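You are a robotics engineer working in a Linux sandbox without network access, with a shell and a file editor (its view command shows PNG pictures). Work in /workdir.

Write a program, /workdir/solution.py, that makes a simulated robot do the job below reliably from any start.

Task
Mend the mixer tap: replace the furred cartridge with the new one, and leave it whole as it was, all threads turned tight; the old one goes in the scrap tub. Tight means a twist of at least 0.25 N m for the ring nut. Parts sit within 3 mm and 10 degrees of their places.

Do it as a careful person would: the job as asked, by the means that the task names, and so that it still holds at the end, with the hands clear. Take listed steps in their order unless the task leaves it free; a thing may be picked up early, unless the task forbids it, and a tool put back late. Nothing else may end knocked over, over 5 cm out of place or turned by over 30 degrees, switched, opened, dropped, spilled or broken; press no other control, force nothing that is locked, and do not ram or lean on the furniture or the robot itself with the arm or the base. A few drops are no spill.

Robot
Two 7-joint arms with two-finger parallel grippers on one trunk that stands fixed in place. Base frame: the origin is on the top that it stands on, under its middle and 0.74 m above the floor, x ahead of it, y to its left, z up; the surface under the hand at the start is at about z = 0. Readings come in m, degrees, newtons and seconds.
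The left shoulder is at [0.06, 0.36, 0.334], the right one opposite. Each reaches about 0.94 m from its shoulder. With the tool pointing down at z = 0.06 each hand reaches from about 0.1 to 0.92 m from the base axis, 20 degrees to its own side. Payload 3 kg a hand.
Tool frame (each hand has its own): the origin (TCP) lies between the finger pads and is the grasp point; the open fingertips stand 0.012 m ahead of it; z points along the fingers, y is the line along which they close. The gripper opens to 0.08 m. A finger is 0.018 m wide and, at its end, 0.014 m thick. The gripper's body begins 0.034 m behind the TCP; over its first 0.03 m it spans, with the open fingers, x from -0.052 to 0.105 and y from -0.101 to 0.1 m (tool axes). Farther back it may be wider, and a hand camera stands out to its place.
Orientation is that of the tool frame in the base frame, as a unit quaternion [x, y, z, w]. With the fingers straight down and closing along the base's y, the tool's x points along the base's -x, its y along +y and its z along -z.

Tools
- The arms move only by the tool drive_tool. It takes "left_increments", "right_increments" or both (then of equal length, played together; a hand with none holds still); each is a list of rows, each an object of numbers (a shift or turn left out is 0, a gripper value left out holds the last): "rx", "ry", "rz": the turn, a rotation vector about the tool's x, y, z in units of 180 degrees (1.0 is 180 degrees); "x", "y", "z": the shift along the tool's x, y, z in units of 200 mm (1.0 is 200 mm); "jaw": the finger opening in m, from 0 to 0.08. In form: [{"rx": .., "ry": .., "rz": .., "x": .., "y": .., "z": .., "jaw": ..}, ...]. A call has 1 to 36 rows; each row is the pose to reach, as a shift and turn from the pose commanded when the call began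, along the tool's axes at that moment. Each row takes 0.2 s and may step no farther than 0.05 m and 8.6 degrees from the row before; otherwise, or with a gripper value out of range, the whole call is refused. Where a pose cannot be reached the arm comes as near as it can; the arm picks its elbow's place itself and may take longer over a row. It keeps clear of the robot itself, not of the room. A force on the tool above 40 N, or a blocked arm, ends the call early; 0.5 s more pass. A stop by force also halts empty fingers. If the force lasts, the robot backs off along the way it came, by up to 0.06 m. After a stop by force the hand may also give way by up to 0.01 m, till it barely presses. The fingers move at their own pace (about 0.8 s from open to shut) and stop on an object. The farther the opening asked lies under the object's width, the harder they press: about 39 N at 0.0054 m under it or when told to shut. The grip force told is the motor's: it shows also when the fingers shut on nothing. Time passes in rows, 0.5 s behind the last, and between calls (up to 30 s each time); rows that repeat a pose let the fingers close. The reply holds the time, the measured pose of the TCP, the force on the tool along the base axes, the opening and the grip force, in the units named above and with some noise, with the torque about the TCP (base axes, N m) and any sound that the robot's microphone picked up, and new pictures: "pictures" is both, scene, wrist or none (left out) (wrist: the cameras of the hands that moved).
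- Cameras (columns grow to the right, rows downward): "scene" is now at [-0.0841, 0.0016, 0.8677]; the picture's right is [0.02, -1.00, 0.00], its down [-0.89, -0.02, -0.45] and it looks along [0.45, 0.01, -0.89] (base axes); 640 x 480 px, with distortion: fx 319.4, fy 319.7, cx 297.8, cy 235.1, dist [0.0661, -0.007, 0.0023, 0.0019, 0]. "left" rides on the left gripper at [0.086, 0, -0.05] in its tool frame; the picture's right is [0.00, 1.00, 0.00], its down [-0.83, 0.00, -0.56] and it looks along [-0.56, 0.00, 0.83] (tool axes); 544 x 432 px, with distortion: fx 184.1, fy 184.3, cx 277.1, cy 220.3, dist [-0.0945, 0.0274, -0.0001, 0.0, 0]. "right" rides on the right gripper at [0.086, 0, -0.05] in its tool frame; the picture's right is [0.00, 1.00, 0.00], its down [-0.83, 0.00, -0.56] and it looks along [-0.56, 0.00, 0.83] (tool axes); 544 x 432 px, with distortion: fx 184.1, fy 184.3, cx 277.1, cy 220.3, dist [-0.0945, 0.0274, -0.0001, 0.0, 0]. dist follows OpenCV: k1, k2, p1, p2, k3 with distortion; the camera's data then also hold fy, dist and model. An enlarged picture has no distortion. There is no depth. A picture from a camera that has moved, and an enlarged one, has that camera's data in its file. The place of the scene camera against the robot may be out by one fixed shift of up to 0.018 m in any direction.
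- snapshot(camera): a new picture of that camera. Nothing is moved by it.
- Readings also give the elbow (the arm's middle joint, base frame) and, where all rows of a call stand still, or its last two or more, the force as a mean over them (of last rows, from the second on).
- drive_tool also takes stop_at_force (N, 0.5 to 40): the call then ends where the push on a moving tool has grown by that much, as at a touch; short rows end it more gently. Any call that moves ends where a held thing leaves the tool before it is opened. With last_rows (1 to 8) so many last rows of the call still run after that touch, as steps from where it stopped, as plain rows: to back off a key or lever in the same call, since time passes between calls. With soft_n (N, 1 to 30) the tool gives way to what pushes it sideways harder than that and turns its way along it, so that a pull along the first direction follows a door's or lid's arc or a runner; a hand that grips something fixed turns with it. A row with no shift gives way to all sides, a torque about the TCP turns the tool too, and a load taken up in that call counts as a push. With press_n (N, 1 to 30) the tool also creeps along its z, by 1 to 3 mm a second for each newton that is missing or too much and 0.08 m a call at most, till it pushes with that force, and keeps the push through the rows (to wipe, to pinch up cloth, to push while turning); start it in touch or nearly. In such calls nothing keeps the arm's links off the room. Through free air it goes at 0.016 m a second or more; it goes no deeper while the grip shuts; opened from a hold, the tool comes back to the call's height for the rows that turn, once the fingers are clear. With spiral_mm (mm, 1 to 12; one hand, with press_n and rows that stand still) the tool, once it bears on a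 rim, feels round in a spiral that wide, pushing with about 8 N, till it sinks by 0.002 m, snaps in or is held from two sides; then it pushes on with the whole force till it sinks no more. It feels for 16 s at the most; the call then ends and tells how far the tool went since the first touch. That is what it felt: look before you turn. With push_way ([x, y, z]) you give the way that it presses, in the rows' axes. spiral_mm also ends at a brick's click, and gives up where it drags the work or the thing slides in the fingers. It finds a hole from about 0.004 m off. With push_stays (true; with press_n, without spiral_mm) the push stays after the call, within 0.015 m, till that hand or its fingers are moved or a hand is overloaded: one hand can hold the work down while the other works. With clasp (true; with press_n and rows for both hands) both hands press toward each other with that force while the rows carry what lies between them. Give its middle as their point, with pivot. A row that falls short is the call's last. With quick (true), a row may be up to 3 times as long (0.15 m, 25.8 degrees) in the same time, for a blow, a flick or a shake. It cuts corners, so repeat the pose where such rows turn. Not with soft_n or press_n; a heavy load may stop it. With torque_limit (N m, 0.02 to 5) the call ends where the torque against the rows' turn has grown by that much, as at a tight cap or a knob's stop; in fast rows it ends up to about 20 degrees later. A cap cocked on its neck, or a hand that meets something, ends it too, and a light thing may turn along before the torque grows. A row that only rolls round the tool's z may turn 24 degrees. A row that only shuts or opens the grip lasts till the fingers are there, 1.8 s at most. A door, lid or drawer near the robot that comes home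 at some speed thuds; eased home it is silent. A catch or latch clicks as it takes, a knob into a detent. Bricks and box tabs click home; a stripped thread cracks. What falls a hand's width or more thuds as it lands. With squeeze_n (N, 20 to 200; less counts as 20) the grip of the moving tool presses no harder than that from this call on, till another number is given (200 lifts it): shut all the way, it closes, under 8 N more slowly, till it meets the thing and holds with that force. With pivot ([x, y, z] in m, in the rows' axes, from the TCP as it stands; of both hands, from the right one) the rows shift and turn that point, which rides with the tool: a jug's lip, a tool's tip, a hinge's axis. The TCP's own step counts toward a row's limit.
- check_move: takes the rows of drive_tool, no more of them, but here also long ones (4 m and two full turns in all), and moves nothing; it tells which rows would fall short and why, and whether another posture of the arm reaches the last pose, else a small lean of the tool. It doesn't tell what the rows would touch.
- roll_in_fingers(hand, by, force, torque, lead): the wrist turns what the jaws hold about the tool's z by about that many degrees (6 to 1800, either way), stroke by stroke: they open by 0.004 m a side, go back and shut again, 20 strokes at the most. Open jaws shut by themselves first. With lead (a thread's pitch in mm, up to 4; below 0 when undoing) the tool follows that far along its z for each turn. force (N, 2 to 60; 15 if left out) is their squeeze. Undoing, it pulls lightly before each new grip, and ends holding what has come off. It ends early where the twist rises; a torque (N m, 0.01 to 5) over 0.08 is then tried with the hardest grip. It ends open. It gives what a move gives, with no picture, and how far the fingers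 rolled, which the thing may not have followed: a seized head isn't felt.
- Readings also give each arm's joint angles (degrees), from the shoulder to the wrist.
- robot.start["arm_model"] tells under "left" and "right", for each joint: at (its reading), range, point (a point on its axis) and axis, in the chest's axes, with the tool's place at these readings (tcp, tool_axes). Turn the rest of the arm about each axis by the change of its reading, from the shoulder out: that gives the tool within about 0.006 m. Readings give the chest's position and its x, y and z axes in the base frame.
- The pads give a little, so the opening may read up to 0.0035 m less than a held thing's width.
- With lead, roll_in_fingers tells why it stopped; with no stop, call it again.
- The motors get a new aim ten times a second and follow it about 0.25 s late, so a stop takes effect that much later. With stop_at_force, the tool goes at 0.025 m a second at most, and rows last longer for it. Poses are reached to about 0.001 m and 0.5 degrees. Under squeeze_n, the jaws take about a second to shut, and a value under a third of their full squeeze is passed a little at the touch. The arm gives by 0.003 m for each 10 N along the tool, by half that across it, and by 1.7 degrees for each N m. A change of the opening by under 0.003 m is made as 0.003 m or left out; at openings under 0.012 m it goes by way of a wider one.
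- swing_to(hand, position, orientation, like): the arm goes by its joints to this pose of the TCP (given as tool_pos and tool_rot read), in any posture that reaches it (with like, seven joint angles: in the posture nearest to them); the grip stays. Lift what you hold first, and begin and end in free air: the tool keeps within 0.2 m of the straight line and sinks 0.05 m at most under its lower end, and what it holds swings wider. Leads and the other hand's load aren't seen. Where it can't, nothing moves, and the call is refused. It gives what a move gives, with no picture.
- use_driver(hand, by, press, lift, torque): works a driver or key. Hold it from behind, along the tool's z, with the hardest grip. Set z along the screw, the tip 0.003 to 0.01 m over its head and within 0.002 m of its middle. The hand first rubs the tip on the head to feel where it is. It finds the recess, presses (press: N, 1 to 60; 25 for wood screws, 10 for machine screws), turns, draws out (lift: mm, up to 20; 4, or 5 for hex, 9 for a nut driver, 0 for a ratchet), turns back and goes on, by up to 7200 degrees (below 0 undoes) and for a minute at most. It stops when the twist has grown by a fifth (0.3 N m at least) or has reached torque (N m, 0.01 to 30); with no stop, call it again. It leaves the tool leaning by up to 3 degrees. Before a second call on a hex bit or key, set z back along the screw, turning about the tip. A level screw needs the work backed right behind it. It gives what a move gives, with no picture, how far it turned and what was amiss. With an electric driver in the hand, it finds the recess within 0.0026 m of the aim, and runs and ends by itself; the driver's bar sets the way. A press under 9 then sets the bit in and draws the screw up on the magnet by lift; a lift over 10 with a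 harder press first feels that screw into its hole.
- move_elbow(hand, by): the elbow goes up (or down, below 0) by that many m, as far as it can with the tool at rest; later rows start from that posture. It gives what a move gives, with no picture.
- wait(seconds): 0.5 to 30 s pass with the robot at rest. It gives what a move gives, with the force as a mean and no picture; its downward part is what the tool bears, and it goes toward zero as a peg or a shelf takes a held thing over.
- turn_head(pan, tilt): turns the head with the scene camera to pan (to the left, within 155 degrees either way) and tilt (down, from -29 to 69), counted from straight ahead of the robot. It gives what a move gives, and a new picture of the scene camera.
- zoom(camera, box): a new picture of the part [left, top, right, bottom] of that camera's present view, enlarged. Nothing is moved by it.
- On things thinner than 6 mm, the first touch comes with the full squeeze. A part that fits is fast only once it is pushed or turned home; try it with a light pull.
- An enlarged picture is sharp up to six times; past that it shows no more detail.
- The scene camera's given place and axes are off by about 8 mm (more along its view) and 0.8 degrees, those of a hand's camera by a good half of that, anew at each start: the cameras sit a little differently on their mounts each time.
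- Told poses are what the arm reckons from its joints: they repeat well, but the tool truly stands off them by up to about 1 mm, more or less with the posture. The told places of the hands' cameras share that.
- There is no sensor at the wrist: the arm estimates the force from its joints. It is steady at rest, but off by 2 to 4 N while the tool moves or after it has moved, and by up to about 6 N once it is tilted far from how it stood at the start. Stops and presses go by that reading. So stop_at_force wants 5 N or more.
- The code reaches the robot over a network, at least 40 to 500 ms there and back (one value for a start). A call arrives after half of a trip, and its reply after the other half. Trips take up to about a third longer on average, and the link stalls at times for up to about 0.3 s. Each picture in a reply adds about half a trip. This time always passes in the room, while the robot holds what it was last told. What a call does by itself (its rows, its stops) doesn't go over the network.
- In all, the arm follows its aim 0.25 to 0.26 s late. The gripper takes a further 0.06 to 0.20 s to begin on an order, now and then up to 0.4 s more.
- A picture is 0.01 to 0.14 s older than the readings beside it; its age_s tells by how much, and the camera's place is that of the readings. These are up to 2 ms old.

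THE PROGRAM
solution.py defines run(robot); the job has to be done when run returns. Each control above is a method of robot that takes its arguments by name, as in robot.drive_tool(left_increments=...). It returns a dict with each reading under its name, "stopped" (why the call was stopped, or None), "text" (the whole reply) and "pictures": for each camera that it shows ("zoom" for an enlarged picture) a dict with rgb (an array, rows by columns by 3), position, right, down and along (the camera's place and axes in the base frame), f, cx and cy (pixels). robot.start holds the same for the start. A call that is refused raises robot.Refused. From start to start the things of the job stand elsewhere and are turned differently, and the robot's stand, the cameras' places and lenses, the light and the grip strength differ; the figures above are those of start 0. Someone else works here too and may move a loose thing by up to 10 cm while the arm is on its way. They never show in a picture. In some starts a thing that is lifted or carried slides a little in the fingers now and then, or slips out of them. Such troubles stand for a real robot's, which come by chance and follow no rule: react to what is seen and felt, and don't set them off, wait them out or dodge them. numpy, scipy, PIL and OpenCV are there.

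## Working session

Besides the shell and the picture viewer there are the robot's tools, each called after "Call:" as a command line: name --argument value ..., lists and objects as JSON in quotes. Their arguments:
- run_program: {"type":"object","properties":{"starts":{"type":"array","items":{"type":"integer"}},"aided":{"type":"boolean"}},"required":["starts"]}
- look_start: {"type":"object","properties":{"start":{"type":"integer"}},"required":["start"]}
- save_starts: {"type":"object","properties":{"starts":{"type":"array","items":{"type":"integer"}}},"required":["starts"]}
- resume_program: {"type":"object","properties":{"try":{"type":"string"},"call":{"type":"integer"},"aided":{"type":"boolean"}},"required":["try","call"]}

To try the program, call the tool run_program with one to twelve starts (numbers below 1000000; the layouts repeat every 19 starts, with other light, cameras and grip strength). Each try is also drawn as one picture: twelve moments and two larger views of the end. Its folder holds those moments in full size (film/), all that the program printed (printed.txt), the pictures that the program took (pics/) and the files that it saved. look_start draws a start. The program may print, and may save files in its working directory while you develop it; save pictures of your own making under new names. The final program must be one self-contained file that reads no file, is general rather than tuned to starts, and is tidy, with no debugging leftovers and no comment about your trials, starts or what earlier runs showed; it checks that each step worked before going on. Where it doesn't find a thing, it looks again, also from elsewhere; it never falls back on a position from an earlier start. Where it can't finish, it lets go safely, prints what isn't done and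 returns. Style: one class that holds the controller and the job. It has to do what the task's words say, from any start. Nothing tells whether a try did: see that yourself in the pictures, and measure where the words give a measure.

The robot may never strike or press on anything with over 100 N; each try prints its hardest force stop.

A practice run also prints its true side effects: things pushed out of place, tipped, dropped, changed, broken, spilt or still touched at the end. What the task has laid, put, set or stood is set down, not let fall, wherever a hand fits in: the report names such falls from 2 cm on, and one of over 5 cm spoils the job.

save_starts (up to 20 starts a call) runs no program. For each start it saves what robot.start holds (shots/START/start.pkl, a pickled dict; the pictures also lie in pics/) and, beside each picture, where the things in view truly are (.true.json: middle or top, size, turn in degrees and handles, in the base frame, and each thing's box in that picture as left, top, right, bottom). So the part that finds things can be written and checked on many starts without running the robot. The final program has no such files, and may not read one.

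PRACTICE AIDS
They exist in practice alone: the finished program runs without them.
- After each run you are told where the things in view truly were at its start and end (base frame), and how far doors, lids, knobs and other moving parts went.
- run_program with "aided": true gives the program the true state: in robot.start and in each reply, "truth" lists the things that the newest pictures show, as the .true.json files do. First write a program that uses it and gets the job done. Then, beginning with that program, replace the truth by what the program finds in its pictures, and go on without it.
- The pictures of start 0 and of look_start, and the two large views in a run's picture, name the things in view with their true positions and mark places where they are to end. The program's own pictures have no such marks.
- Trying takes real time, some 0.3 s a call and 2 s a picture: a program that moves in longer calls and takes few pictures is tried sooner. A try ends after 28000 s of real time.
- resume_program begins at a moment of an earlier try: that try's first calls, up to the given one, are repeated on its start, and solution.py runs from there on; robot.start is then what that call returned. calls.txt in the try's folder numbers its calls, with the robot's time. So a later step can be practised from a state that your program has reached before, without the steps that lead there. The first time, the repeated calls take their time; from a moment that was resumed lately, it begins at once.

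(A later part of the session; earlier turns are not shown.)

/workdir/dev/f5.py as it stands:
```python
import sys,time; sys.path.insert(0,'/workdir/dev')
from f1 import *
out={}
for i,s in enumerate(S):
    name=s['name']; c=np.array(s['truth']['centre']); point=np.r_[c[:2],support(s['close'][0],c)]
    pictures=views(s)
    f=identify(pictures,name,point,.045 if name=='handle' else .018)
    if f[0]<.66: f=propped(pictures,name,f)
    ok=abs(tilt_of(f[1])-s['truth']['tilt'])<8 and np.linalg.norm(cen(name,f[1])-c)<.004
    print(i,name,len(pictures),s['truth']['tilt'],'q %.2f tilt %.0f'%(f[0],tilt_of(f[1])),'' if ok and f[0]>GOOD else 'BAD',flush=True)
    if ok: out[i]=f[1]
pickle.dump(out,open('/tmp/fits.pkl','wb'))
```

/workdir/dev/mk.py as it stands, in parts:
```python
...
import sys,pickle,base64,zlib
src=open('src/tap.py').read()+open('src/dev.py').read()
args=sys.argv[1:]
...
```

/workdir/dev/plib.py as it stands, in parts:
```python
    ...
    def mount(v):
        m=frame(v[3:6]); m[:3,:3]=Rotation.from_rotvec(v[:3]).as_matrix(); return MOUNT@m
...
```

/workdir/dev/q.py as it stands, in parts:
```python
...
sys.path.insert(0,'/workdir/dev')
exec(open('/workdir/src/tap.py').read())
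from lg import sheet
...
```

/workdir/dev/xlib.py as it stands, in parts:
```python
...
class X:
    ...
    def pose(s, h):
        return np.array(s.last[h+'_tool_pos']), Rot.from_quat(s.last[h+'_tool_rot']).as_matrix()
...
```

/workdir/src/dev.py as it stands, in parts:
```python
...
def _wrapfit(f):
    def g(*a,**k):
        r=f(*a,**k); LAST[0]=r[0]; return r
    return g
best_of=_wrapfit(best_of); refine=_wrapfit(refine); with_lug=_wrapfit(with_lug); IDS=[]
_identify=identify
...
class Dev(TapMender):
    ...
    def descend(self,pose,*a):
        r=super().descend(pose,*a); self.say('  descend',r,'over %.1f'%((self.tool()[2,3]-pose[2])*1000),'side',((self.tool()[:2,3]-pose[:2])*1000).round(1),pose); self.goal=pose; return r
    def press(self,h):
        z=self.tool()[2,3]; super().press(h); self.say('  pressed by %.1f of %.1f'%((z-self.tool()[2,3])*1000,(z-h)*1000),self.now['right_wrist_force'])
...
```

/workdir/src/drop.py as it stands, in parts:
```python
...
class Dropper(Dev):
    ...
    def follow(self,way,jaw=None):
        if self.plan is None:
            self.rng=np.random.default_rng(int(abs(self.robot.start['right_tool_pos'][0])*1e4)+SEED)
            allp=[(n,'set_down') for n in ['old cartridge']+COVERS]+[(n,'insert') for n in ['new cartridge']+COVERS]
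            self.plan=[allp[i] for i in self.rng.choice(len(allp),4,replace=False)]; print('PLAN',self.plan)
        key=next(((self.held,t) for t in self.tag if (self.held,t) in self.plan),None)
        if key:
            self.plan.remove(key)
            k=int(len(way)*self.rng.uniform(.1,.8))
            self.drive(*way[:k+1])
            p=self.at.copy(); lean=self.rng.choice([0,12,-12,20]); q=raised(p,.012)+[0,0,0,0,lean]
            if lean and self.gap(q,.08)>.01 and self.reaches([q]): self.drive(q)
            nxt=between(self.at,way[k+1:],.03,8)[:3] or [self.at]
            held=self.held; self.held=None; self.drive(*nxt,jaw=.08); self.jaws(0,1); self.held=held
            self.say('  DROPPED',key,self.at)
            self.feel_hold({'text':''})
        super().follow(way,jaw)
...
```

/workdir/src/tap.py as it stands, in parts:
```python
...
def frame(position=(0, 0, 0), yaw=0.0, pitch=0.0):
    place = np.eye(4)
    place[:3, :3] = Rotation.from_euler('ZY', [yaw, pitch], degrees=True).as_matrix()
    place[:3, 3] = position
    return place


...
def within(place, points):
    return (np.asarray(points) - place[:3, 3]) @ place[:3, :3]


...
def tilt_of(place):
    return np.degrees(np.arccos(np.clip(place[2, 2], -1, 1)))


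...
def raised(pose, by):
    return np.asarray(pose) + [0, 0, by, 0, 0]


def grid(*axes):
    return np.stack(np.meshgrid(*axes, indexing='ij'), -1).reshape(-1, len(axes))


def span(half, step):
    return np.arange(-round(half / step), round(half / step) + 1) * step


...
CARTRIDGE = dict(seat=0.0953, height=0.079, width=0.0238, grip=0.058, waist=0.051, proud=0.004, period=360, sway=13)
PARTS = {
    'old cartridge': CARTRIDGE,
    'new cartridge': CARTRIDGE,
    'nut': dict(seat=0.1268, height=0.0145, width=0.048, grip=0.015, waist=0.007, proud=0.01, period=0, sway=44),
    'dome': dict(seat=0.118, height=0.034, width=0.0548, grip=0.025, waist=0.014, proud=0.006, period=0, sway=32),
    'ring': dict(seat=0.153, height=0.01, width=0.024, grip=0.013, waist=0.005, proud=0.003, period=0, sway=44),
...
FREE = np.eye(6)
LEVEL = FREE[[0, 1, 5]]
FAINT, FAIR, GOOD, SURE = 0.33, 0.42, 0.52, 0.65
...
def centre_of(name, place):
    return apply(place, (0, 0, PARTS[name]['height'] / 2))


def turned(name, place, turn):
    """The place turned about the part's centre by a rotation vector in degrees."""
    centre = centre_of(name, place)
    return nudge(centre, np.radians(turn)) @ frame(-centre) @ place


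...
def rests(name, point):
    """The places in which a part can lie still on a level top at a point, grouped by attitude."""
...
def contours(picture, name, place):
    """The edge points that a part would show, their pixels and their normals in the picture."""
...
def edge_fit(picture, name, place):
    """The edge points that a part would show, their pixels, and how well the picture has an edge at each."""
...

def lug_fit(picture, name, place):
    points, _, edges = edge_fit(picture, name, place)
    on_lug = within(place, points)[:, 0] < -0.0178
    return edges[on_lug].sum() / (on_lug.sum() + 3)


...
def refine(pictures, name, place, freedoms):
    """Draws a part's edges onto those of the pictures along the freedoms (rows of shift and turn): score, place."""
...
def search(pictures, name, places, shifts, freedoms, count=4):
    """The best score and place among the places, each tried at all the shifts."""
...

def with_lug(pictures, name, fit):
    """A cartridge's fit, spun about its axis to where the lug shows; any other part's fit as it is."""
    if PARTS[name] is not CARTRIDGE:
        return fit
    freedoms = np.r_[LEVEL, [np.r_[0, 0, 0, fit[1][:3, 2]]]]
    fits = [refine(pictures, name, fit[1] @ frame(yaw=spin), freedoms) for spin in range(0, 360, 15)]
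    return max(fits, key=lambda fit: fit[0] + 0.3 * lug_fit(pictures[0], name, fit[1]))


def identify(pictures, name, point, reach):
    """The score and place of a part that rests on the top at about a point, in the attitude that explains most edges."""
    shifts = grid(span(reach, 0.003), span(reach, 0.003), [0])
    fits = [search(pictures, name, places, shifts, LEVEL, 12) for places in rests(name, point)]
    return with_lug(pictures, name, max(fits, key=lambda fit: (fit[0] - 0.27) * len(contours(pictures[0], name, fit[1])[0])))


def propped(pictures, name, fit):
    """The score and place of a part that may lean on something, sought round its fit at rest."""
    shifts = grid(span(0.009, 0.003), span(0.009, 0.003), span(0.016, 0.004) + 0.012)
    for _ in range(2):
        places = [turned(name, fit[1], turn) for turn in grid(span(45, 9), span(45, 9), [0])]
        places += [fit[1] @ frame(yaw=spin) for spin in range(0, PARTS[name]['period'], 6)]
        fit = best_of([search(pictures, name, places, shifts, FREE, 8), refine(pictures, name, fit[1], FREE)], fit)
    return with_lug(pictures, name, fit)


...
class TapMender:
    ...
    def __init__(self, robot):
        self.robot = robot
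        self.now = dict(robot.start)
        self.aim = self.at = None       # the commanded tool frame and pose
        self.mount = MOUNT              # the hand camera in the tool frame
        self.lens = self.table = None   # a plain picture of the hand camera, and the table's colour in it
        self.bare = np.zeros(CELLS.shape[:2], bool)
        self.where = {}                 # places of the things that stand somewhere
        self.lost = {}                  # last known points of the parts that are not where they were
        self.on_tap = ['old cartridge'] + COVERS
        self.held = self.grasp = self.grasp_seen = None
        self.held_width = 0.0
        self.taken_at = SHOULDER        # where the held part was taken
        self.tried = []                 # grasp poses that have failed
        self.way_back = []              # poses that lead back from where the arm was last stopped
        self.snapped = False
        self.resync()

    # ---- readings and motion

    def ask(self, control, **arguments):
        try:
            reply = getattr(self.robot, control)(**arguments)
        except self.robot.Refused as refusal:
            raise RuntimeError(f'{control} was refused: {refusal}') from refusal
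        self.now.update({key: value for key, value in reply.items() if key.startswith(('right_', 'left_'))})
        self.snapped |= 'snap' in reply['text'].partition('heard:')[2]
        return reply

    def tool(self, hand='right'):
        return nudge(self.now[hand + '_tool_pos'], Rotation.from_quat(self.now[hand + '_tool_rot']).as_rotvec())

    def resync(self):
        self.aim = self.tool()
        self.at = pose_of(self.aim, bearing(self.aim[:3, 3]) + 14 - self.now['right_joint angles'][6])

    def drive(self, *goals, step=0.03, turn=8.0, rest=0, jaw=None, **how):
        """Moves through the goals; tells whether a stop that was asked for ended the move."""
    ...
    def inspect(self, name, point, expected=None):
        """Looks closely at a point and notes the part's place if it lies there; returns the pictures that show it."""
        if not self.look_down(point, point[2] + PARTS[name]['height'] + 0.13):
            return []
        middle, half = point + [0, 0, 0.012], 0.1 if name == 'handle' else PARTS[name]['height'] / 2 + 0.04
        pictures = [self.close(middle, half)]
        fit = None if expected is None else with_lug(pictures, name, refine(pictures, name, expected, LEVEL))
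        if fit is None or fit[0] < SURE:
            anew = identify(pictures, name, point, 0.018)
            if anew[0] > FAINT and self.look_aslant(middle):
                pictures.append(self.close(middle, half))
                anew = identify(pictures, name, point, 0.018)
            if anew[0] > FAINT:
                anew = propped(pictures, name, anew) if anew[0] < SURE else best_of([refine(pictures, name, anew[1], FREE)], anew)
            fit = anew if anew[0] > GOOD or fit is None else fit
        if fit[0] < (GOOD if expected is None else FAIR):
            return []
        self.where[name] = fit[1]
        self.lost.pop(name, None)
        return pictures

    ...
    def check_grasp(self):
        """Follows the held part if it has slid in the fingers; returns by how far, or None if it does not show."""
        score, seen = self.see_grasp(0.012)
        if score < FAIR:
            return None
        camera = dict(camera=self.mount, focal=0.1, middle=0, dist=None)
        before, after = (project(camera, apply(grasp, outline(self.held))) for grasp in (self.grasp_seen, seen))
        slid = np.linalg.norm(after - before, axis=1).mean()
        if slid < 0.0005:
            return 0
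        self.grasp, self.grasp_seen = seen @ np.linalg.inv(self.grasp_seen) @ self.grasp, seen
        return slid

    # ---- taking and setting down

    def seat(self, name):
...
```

View /tmp/m.png

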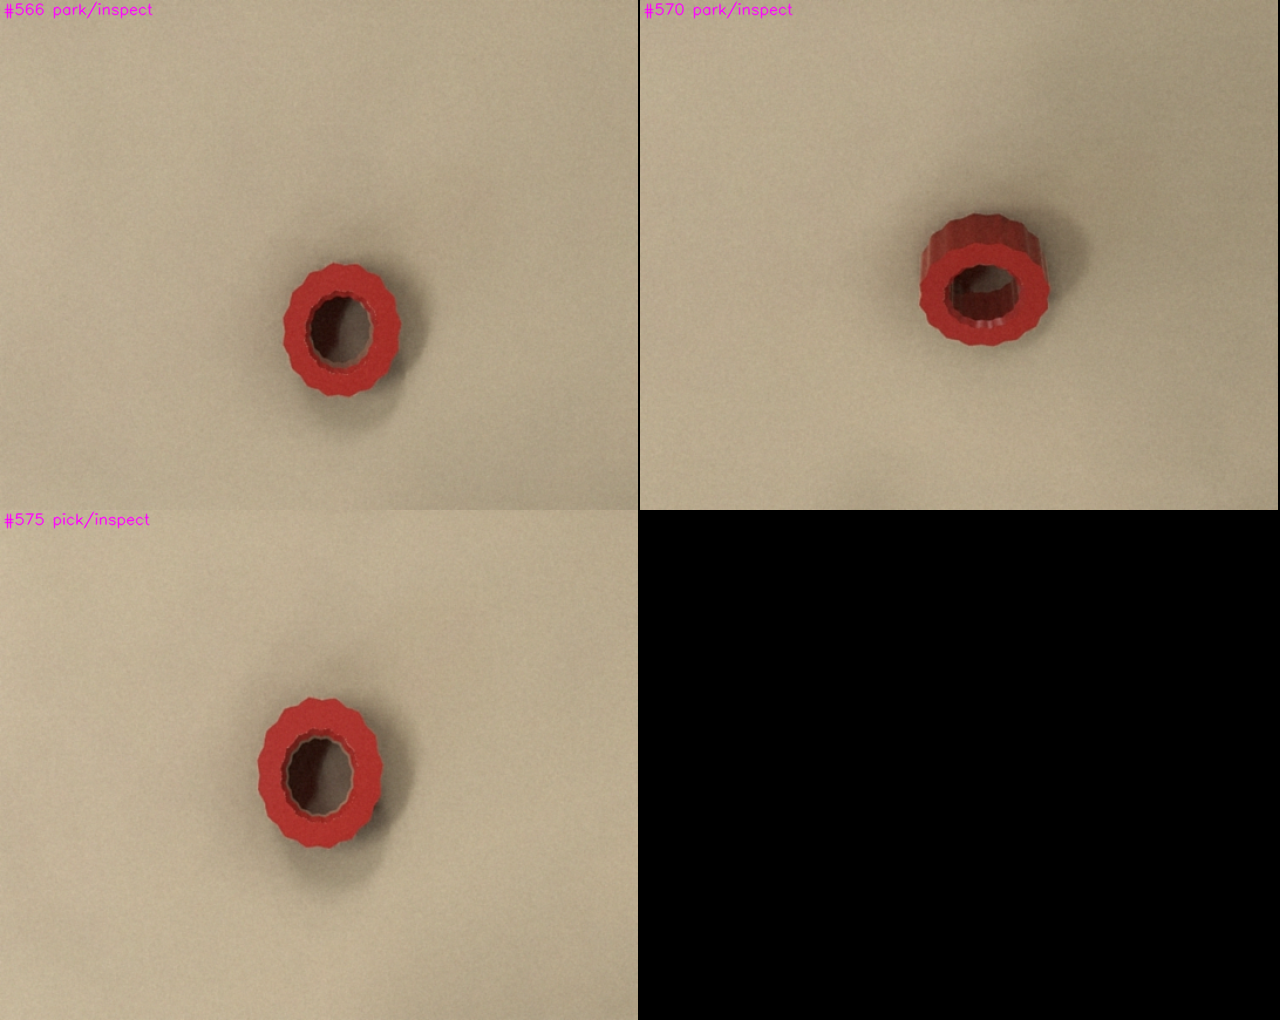

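```bash
cd /workdir; python - <<'E'
s=open('src/tap.py').read()
def rep(a,b,n=1):
    global s
    assert s.count(a)>=1,a
    if n==1: assert s.count(a)==1,(s.count(a),a)
    s=s.replace(a,b)
rep('''def lug_fit(picture, name, place):
    points, _, edges = edge_fit(picture, name, place)
    on_lug = within(place, points)[:, 0] < -0.0178
    return edges[on_lug].sum() / (on_lug.sum() + 3)
''','''def mark_edges(picture, name, place):
    """How well the picture has an edge at each point of a small mark: the ring's chamfer or a cartridge's lug."""
    points, _, edges = edge_fit(picture, name, place)
    x, y, _ = within(place, points).T
    return edges[abs(np.hypot(x, y) - 0.00785) < 0.0003 if name == 'ring' else x < -0.0178]
''')
rep('''def with_lug(pictures, name, fit):
    """A cartridge's fit, spun about its axis to where the lug shows; any other part's fit as it is."""
    if PARTS[name] is not CARTRIDGE:
        return fit
    freedoms = np.r_[LEVEL, [np.r_[0, 0, 0, fit[1][:3, 2]]]]
    fits = [refine(pictures, name, fit[1] @ frame(yaw=spin), freedoms) for spin in range(0, 360, 15)]
    return max(fits, key=lambda fit: fit[0] + 0.3 * lug_fit(pictures[0], name, fit[1]))
''','''def by_mark(pictures, name, fit):
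    """The fit, turned to where the part's small mark shows, if it has one."""
    score, place = fit
    if name == 'ring':
        ends = [place, place @ frame((0, 0, PARTS[name]['height']), pitch=180)]
        return score, max(ends, key=lambda end: sum((mark_edges(picture, name, end) - 0.36).sum() for picture in pictures))
    if PARTS[name] is CARTRIDGE:
        freedoms = np.r_[LEVEL, [np.r_[0, 0, 0, place[:3, 2]]]]
        fits = [refine(pictures, name, place @ frame(yaw=spin), freedoms) for spin in range(0, 360, 15)]
        return max(fits, key=lambda fit: fit[0] + 0.3 * np.r_[mark_edges(pictures[0], name, fit[1]), 0, 0, 0].mean())
    return fit
''')
rep('''    shifts = grid(span(reach, 0.003), span(reach, 0.003), [0])
    fits = [search(pictures, name, places, shifts, LEVEL, 12) for places in rests(name, point)]
    return with_lug(pictures, name, max(fits, key=lambda fit: (fit[0] - 0.27) * len(contours(pictures[0], name, fit[1])[0])))
''','''    def evidence(fit):
        return (fit[0] - 0.27) * sum(len(contours(picture, name, fit[1])[0]) for picture in pictures)

    shifts = grid(span(reach, 0.003), span(reach, 0.003), [0])
    return by_mark(pictures, name, max((search(pictures, name, places, shifts, LEVEL, 12) for places in rests(name, point)), key=evidence))
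''')
rep('''def propped(pictures, name, fit):
    """The score and place of a part that may lean on something, sought round its fit at rest."""
    shifts = grid(span(0.009, 0.003), span(0.009, 0.003), span(0.016, 0.004) + 0.012)
    for _ in range(2):
        places = [turned(name, fit[1], turn) for turn in grid(span(45, 9), span(45, 9), [0])]
        places += [fit[1] @ frame(yaw=spin) for spin in range(0, PARTS[name]['period'], 6)]
        fit = best_of([search(pictures, name, places, shifts, FREE, 8), refine(pictures, name, fit[1], FREE)], fit)
    return with_lug(pictures, name, fit)
''','''def propped(pictures, name, at_rest):
    """The score and place of a part that may lean on something, sought round its fit at rest. A slight lean is noise."""
    fit = best_of([refine(pictures, name, at_rest[1], FREE)], at_rest)
    shifts = grid(span(0.009, 0.003), span(0.009, 0.003), span(0.016, 0.004) + 0.012)
    for _ in range(2 if at_rest[0] < SURE else 0):
        places = [turned(name, fit[1], turn) for turn in grid(span(45, 9), span(45, 9), [0])]
        places += [fit[1] @ frame(yaw=spin) for spin in range(0, PARTS[name]['period'], 6)]
        fit = best_of([search(pictures, name, places, shifts, FREE, 8)], fit)
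    apart = np.linalg.norm(centre_of(name, fit[1]) - centre_of(name, at_rest[1]))
    if tilt_of(fit[1] @ np.linalg.inv(at_rest[1])) < 7 and apart < 0.003:
        return fit[0], at_rest[1]
    return by_mark(pictures, name, fit)
''')
rep('''                anew = propped(pictures, name, anew) if anew[0] < SURE else best_of([refine(pictures, name, anew[1], FREE)], anew)
''','''                anew = propped(pictures, name, anew)
''')
rep('with_lug(','by_mark(',0)
rep('''        if slid < 0.0005:
            return 0
''','''        if slid < 0.0005:
            return 0
        centre = centre_of(self.held, seen)
        sight, across = centre - self.mount[:3, 3], centre[0] - centre_of(self.held, self.grasp_seen)[0]
        if abs(across) < 0.004:  # one picture tells depth poorly, and things slide along the fingers
            seen = frame(-sight * across / sight[0]) @ seen
''')
rep('''        self.snapped = False
        if not self.descend(pose, PARTS[name]['proud'], 10, 0.002):
            self.drive(self.at, rest=8, press_n=12, spiral_mm=3)
            self.drive(raised(self.at, 0.006), rest=1)
            self.resync()
            if not self.descend(np.r_[self.at[:2], pose[2:]], PARTS[name]['proud'], 10, 0.002):
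                raise RuntimeError(f'the {name} does not go onto its seat')
        if name != 'nut' and (name != 'ring' or self.tool()[2, 3] > pose[2] + 0.001):
            self.press(pose[2])
        self.on_tap.append(name)
        return True
''','''        self.snapped = False
        if not self.lower_onto(pose):
            self.drive(self.at, rest=8, press_n=12, spiral_mm=3)
            self.drive(raised(self.at, 0.006), rest=1)
            self.resync()
            if not self.lower_onto(np.r_[self.at[:2], pose[2:]]):
                raise RuntimeError(f'the {name} does not go onto its seat')
        self.on_tap.append(name)
        return True

    def lower_onto(self, pose):
        """Lowers the held part toward its seat and presses it on; tells whether it went far enough to be let go."""
        name = self.held
        if not self.descend(pose, PARTS[name]['proud'], 10, 0.002):
            return False
        if name != 'nut' and (name != 'ring' or self.tool()[2, 3] > pose[2] + 0.001):
            self.press(pose[2])
        return name == 'nut' or self.tool()[2, 3] < pose[2] + 0.006
''')
open('src/tap.py','w').write(s)
s=open('src/dev.py').read().replace('with_lug','by_mark').replace("IDS=[]\n","IDS=[]; propped=_wrapfit(propped)\n",1); open('src/dev.py','w').write(s)
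E
sed -i 's/    if f\[0\]<.66: f=propped/    f=propped/' dev/f5.py; sed -i 's/with_lug/by_mark/' dev/*.py; time python dev/f5.py 2>&1 | tail -62 | tr '\n' ';'
```

```text
0 handle 2 91 q 0.36 tilt 88 BAD;1 adapter 2 90 q 0.75 tilt 90 ;2 ring 2 0 q 0.88 tilt 0 ;3 dome 2 0 q 0.68 tilt 0 ;4 new cartridge 2 0 q 0.75 tilt 0 ;5 handle 2 178 q 0.68 tilt 178 ;6 adapter 1 90 q 0.83 tilt 90 ;7 ring 2 90 q 0.70 tilt 90 ;8 handle 2 90 q 0.62 tilt 90 ;9 adapter 2 0 q 0.61 tilt 0 ;10 ring 2 90 q 0.85 tilt 90 ;11 dome 2 0 q 0.73 tilt 0 ;12 nut 2 0 q 0.89 tilt 0 ;13 old cartridge 2 0 q 0.71 tilt 0 ;14 new cartridge 2 0 q 0.68 tilt 0 ;15 handle 2 0 q 0.77 tilt 0 ;16 adapter 2 90 q 0.73 tilt 90 ;17 ring 2 0 q 0.82 tilt 0 ;18 dome 2 0 q 0.65 tilt 0 ;19 old cartridge 1 46 q 0.66 tilt 38 BAD;20 handle 2 90 q 0.55 tilt 90 ;21 adapter 2 90 q 0.58 tilt 90 ;22 ring 2 0 q 0.88 tilt 0 ;23 dome 2 0 q 0.65 tilt 0 ;24 nut 2 90 q 0.79 tilt 90 ;25 old cartridge 2 90 q 0.73 tilt 90 ;26 new cartridge 2 0 q 0.73 tilt 0 ;27 handle 2 0 q 0.72 tilt 0 ;28 adapter 2 180 q 0.85 tilt 180 ;29 ring 2 180 q 0.76 tilt 180 ;30 nut 2 180 q 0.81 tilt 180 ;31 old cartridge 2 90 q 0.82 tilt 90 ;32 new cartridge 2 85 q 0.77 tilt 83 ;33 handle 2 0 q 0.70 tilt 0 ;34 ring 2 0 q 0.89 tilt 0 ;35 dome 2 90 q 0.82 tilt 90 ;36 nut 1 17 q 0.70 tilt 15 ;37 old cartridge 2 0 q 0.72 tilt 0 ;38 new cartridge 2 0 q 0.68 tilt 0 ;39 handle 2 0 q 0.75 tilt 0 ;40 adapter 2 90 q 0.78 tilt 90 ;41 ring 2 180 q 0.77 tilt 180 ;42 dome 2 0 q 0.73 tilt 0 ;43 nut 2 180 q 0.77 tilt 180 ;44 old cartridge 1 71 q 0.84 tilt 70 ;45 new cartridge 2 0 q 0.72 tilt 0 ;46 handle 2 22 q 0.72 tilt 22 ;47 adapter 2 90 q 0.67 tilt 90 ;48 ring 2 0 q 0.88 tilt 0 ;49 dome 2 90 q 0.62 tilt 90 ;50 nut 2 0 q 0.91 tilt 0 ;51 old cartridge 2 0 q 0.73 tilt 0 ;52 handle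 2 0 q 0.76 tilt 0 ;53 adapter 2 90 q 0.67 tilt 90 ;54 ring 2 90 q 0.83 tilt 90 ;55 dome 2 180 q 0.68 tilt 180 ;56 nut 2 0 q 0.89 tilt 0 ;57 old cartridge 2 90 q 0.99 tilt 90 ;58 new cartridge 2 90 q 0.72 tilt 89 ;
real	3m46.395s
user	3m43.279s
sys	0m0.783s
```

```bash
cd /workdir; sed -i 's/self.rng.choice(len(allp),4,replace=False)/self.rng.choice(len(allp),2,replace=False)/; s/^SEED=0/SEED=1/' src/drop.py; python dev/mk.py src/drop.py
```

```text
(no output)
```

Call:
run_program --starts '[210,211,212,213,214,215,216,217,218,219,220,221]' --aided true

```text
start 210: the program ran to its end; ended at 1217 s after 887 calls; force stops 0; side effects: none; picture: runs/040_start210/film.png
truly, at the start (base frame, m): new cartridge middle [0.273, -0.073, 0.04], turned 28.0 degrees; dome cover middle [0.355, 0.05, 0.135], turned -90.0 degrees; mixer handle middle [0.318, 0.05, 0.174], turned -90.0 degrees; scrap tub top [0.308, -0.241, 0.004], turned 26.0 degrees; leaflet middle [0.567, -0.037, 0.133], turned -96.0 degrees
truly, at the end (base frame, m): new cartridge middle [0.353, 0.05, 0.134], turned -91.0 degrees; hot stop ring middle [0.355, 0.051, 0.158], turned -90.0 degrees; stem adapter middle [0.206, -0.098, 0.012], turned -89.0 degrees; dome cover middle [0.355, 0.05, 0.135], turned -91.0 degrees; mixer handle middle [0.333, 0.25, 0.018], turned -90.0 degrees; furred cartridge middle [0.37, -0.469, 0.04], turned -90.0 degrees; scrap tub top [0.194, -0.152, 0.004], turned 90.0 degrees; scrap tub middle [0.194, -0.152, 0.02], turned 90.0 degrees; leaflet middle [0.567, -0.037, 0.133], turned -96.0 degrees
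Could not fit the adapter: the fingers cannot get at the adapter. Not done: fit the adapter, fit the handle, draw the hand clear.

start 211: the program ran to its end; ended at 24 s after 22 calls; force stops 0; side effects: none; picture: runs/040_start211/film.png
truly, at the start (base frame, m): new cartridge middle [0.14, -0.027, 0.04], turned 134.0 degrees; dome cover middle [0.255, 0.2, 0.135], turned -90.0 degrees; mixer handle middle [0.218, 0.2, 0.174], turned -90.0 degrees; scrap tub top [0.18, -0.174, 0.004], turned -57.0 degrees; leaflet middle [0.476, 0.27, 0.133], turned -80.0 degrees
truly, at the end (base frame, m): new cartridge middle [0.14, -0.027, 0.04], turned 134.0 degrees; dome cover middle [0.255, 0.2, 0.135], turned -90.0 degrees; mixer handle middle [0.218, 0.2, 0.174], turned -90.0 degrees; scrap tub top [0.18, -0.174, 0.004], turned -57.0 degrees
Could not measure the tap: it did not come right. Not done: measure the tap, find the new cartridge, take off the handle, take off the adapter, take off the ring, take off the dome, take off the nut,

start 212: the program ran to its end; ended at 1236 s after 741 calls; force stops 0; side effects: none; picture: runs/040_start212/film.png
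truly, at the start (base frame, m): new cartridge middle [0.36, 0.01, 0.04], turned -115.0 degrees; dome cover middle [0.355, 0.15, 0.135], turned -90.0 degrees; mixer handle middle [0.318, 0.15, 0.174], turned -90.0 degrees; scrap tub top [0.369, -0.174, 0.004], turned -167.0 degrees; leaflet middle [0.67, 0.094, 0.133], turned -90.0 degrees
truly, at the end (base frame, m): new cartridge middle [0.353, 0.151, 0.134], turned -91.0 degrees; dome cover middle [0.355, 0.15, 0.135], turned -41.0 degrees; mixer handle middle [0.318, 0.15, 0.174], turned -90.0 degrees; furred cartridge middle [0.37, -0.187, 0.044], turned -63.0 degrees; scrap tub top [0.376, -0.199, 0.004], turned -167.0 degrees; leaflet middle [0.67, 0.094, 0.133], turned -90.0 degrees
The tap is whole again with the new cartridge in it, and the old one is in the tub.

start 213: the program ran to its end; ended at 920 s after 565 calls; force stops 0; side effects: none; picture: runs/040_start213/film.png
truly, at the start (base frame, m): new cartridge middle [0.173, -0.158, 0.04], turned 153.0 degrees; dome cover middle [0.305, 0.05, 0.135], turned -90.0 degrees; mixer handle middle [0.268, 0.05, 0.174], turned -90.0 degrees; scrap tub top [0.318, -0.135, 0.004], turned -79.0 degrees; leaflet middle [0.516, -0.035, 0.133], turned -89.0 degrees
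truly, at the end (base frame, m): 
Could not fit the dome: the fingers cannot get at the dome. Not done: fit the dome, fit the ring, fit the adapter, fit the handle, draw the hand clear.

start 214: the program ran to its end; ended at 1024 s after 658 calls; force stops 0; side effects: none; picture: runs/040_start214/film.png
truly, at the start (base frame, m): new cartridge middle [0.406, 0.008, 0.04], turned 26.0 degrees; dome cover middle [0.355, 0.2, 0.135], turned -90.0 degrees; mixer handle middle [0.318, 0.2, 0.174], turned -90.0 degrees; scrap tub top [0.235, -0.148, 0.004], turned -79.0 degrees; leaflet middle [0.643, 0.178, 0.133], turned -84.0 degrees
truly, at the end (base frame, m): new cartridge middle [0.354, 0.201, 0.134], turned -91.0 degrees; dome cover middle [0.355, 0.2, 0.135], turned -90.0 degrees; mixer handle middle [0.318, 0.2, 0.174], turned -90.0 degrees; furred cartridge middle [0.255, -0.146, 0.044], turned -40.0 degrees; scrap tub top [0.235, -0.148, 0.004], turned -79.0 degrees; leaflet middle [0.643, 0.178, 0.133], turned -84.0 degrees
solution.py:500: RuntimeWarning: Mean of empty slice.
  scores += edginess(picture, 0.0012 * scale_at(picture, places[0]), pixels, normals[some]).mean(1)
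  ret = um.true_divide(
The tap is whole again with the new cartridge in it, and the old one is in the tub.

start 215: the program ran to its end; ended at 2045 s after 1090 calls; force stops 0; side effects: none; picture: runs/040_start215/film.png
truly, at the start (base frame, m): new cartridge middle [0.112, 0.016, 0.04], turned 35.0 degrees; dome cover middle [0.355, 0.1, 0.135], turned -90.0 degrees; mixer handle middle [0.318, 0.1, 0.174], turned -90.0 degrees; scrap tub top [0.409, -0.103, 0.004], turned -74.0 degrees; leaflet middle [0.638, 0.114, 0.133], turned -91.0 degrees
truly, at the end (base frame, m): new cartridge middle [0.354, 0.1, 0.135], turned -94.0 degrees; hot stop ring middle [0.354, -0.26, 0.005], turned -60.0 degrees; stem adapter middle [0.28, -0.14, 0.008], turned -90.0 degrees; ring nut middle [0.565, -0.26, 0.007], turned -79.0 degrees; dome cover middle [0.458, -0.246, 0.017], turned -90.0 degrees; mixer handle middle [0.213, -0.05, 0.018], turned -90.0 degrees; furred cartridge middle [0.392, -0.135, 0.023], turned 165.0 degrees; scrap tub top [0.398, -0.112, 0.004], turned -69.0 degrees; scrap tub middle [0.398, -0.112, 0.02], turned -69.0 degrees; leaflet middle [0.639, 0.114, 0.133], turned -91.0 degrees
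Could not fit the nut: the nut does not go onto its seat. Not done: fit the nut, fit the dome, fit the ring, fit the adapter, fit the handle, draw the hand clear.

start 216: the program ran to its end; ended at 990 s after 685 calls; force stops 1, the hardest at 40 N; side effects: none; picture: runs/040_start216/film.png
truly, at the start (base frame, m): new cartridge middle [0.221, 0.084, 0.04], turned 17.0 degrees; dome cover middle [0.355, 0.2, 0.135], turned -90.0 degrees; mixer handle middle [0.318, 0.2, 0.174], turned -90.0 degrees; scrap tub top [0.267, -0.169, 0.004], turned -107.0 degrees; leaflet middle [0.613, 0.213, 0.133], turned -103.0 degrees
truly, at the end (base frame, m): new cartridge middle [0.354, 0.2, 0.134], turned -89.0 degrees; dome cover middle [0.355, 0.2, 0.135], turned -91.0 degrees; mixer handle middle [0.318, 0.2, 0.174], turned -90.0 degrees; furred cartridge middle [0.267, -0.154, 0.044], turned -47.0 degrees; scrap tub top [0.267, -0.169, 0.004], turned -107.0 degrees; leaflet middle [0.613, 0.213, 0.133], turned -103.0 degrees
The tap is whole again with the new cartridge in it, and the old one is in the tub.

start 217: the program ran to its end; ended at 1390 s after 913 calls; force stops 0; side effects: none; picture: runs/040_start217/film.png
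truly, at the start (base frame, m): new cartridge middle [0.358, -0.125, 0.04], turned -113.0 degrees; dome cover middle [0.355, 0.1, 0.135], turned -90.0 degrees; mixer handle middle [0.318, 0.1, 0.174], turned -90.0 degrees; scrap tub top [0.213, -0.113, 0.004], turned -74.0 degrees; leaflet middle [0.64, 0.04, 0.133], turned -84.0 degrees
truly, at the end (base frame, m): new cartridge middle [0.358, -0.125, 0.04], turned -113.0 degrees; hot stop ring middle [0.354, -0.291, 0.005], turned -90.0 degrees; stem adapter middle [0.205, 0.01, 0.008], turned -30.0 degrees; ring nut middle [0.333, -0.495, 0.007], turned -164.0 degrees; dome cover middle [0.444, -0.32, 0.017], turned -90.0 degrees; mixer handle middle [0.422, -0.215, 0.018], turned -90.0 degrees; furred cartridge middle [0.353, 0.1, 0.135], turned -90.0 degrees; scrap tub top [0.213, -0.113, 0.004], turned -74.0 degrees; scrap tub middle [0.213, -0.113, 0.02], turned -74.0 degrees
Could not take off the nut: the nut slipped out of the fingers. Not done: take off the nut, scrap the old cartridge, fit the new cartridge, fit the nut, fit the dome, fit the ring, fit the adapter, fi

start 218: the program ran to its end; ended at 1146 s after 763 calls; force stops 0; side effects: none; picture: runs/040_start218/film.png
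truly, at the start (base frame, m): new cartridge middle [0.266, 0.037, 0.04], turned 164.0 degrees; dome cover middle [0.355, 0.1, 0.135], turned -90.0 degrees; mixer handle middle [0.318, 0.1, 0.174], turned -90.0 degrees; scrap tub top [0.369, -0.256, 0.004], turned -64.0 degrees; leaflet middle [0.556, 0.093, 0.133], turned -78.0 degrees
truly, at the end (base frame, m): new cartridge middle [0.376, 0.105, 0.157], turned -84.0 degrees; stem adapter middle [0.204, -0.049, 0.008], turned -60.0 degrees; mixer handle middle [0.317, -0.11, 0.018], turned -90.0 degrees; furred cartridge middle [0.371, -0.261, 0.044], turned -73.0 degrees; scrap tub top [0.369, -0.256, 0.004], turned -64.0 degrees; scrap tub middle [0.369, -0.256, 0.02], turned -64.0 degrees; leaflet middle [0.556, 0.093, 0.133], turned -78.0 degrees
Could not fit the new cartridge: the new cartridge is nowhere to be seen. Not done: fit the new cartridge, fit the nut, fit the dome, fit the ring, fit the adapter, fit the handle, draw the hand clear

start 219: the program ran to its end; ended at 1513 s after 855 calls; force stops 0; side effects: none; picture: runs/040_start219/film.png
truly, at the start (base frame, m): new cartridge middle [0.262, -0.143, 0.04], turned -176.0 degrees; dome cover middle [0.355, 0.1, 0.135], turned -90.0 degrees; mixer handle middle [0.318, 0.1, 0.174], turned -90.0 degrees; scrap tub top [0.168, 0.101, 0.004], turned 51.0 degrees; leaflet middle [0.562, 0.225, 0.133], turned -80.0 degrees
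truly, at the end (base frame, m): new cartridge middle [0.354, 0.1, 0.134], turned -91.0 degrees; dome cover middle [0.355, 0.1, 0.135], turned -61.0 degrees; mixer handle middle [0.318, 0.1, 0.174], turned -91.0 degrees; furred cartridge middle [0.159, 0.118, 0.044], turned -72.0 degrees; scrap tub top [0.168, 0.101, 0.004], turned 51.0 degrees; leaflet middle [0.562, 0.225, 0.133], turned -80.0 degrees; scrap tub middle [0.168, 0.101, 0.02], turned 51.0 degrees
The tap is whole again with the new cartridge in it, and the old one is in the tub.

start 220: the program ran to its end; ended at 992 s after 739 calls; force stops 0; side effects: none; picture: runs/040_start220/film.png
truly, at the start (base frame, m): new cartridge middle [0.229, -0.035, 0.04], turned -63.0 degrees; dome cover middle [0.355, 0.1, 0.135], turned -90.0 degrees; mixer handle middle [0.318, 0.1, 0.174], turned -90.0 degrees; scrap tub top [0.346, -0.23, 0.004], turned -105.0 degrees; leaflet middle [0.617, 0.112, 0.133], turned -87.0 degrees; scrap tub middle [0.346, -0.23, 0.02], turned -105.0 degrees
truly, at the end (base frame, m): new cartridge middle [0.579, -0.275, 0.04], turned -89.0 degrees; hot stop ring middle [0.205, 0.011, 0.005], turned -30.0 degrees; stem adapter middle [0.25, -0.049, 0.008], turned -90.0 degrees; ring nut middle [0.348, 0.055, 0.064], turned -29.0 degrees; dome cover middle [0.355, -0.08, 0.017], turned -90.0 degrees; mixer handle middle [0.297, -0.487, 0.018], turned -88.0 degrees; furred cartridge middle [0.353, 0.1, 0.135], turned -90.0 degrees; scrap tub top [0.346, -0.23, 0.004], turned -105.0 degrees; scrap tub middle [0.346, -0.23, 0.02], turned -105.0 degrees; leaflet middle [0.617, 0.112, 0.133], turned -87.0 degrees
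Could not take off the nut: the nut is nowhere to be seen. Not done: take off the nut, scrap the old cartridge, fit the new cartridge, fit the nut, fit the dome, fit the ring, fit the adapter, fit the

start 221: the program ran to its end; ended at 164 s after 152 calls; force stops 0; side effects: none; picture: runs/040_start221/film.png
truly, at the start (base frame, m): new cartridge middle [0.391, 0.034, 0.04], turned -160.0 degrees; dome cover middle [0.305, 0.15, 0.135], turned -90.0 degrees; mixer handle middle [0.268, 0.15, 0.174], turned -90.0 degrees; scrap tub top [0.273, -0.126, 0.004], turned 32.0 degrees; leaflet middle [0.58, 0.042, 0.133], turned -97.0 degrees
truly, at the end (base frame, m): new cartridge middle [0.391, 0.034, 0.04], turned -160.0 degrees; hot stop ring middle [0.305, 0.15, 0.158], turned -90.0 degrees; stem adapter middle [0.278, -0.011, 0.008], turned -14.0 degrees; dome cover middle [0.305, 0.15, 0.135], turned -90.0 degrees; mixer handle middle [0.186, -0.007, 0.018], turned -30.0 degrees; furred cartridge middle [0.303, 0.15, 0.134], turned -90.0 degrees; scrap tub top [0.273, -0.126, 0.004], turned 32.0 degrees; leaflet middle [0.58, 0.042, 0.133], turned -97.0 degrees; scrap tub middle [0.273, -0.126, 0.02], turned 32.0 degrees
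Could not take off the adapter: the fingers cannot get at the adapter. Not done: take off the adapter, take off the ring, take off the dome, take off the nut, scrap the old cartridge, fit the new cart
```

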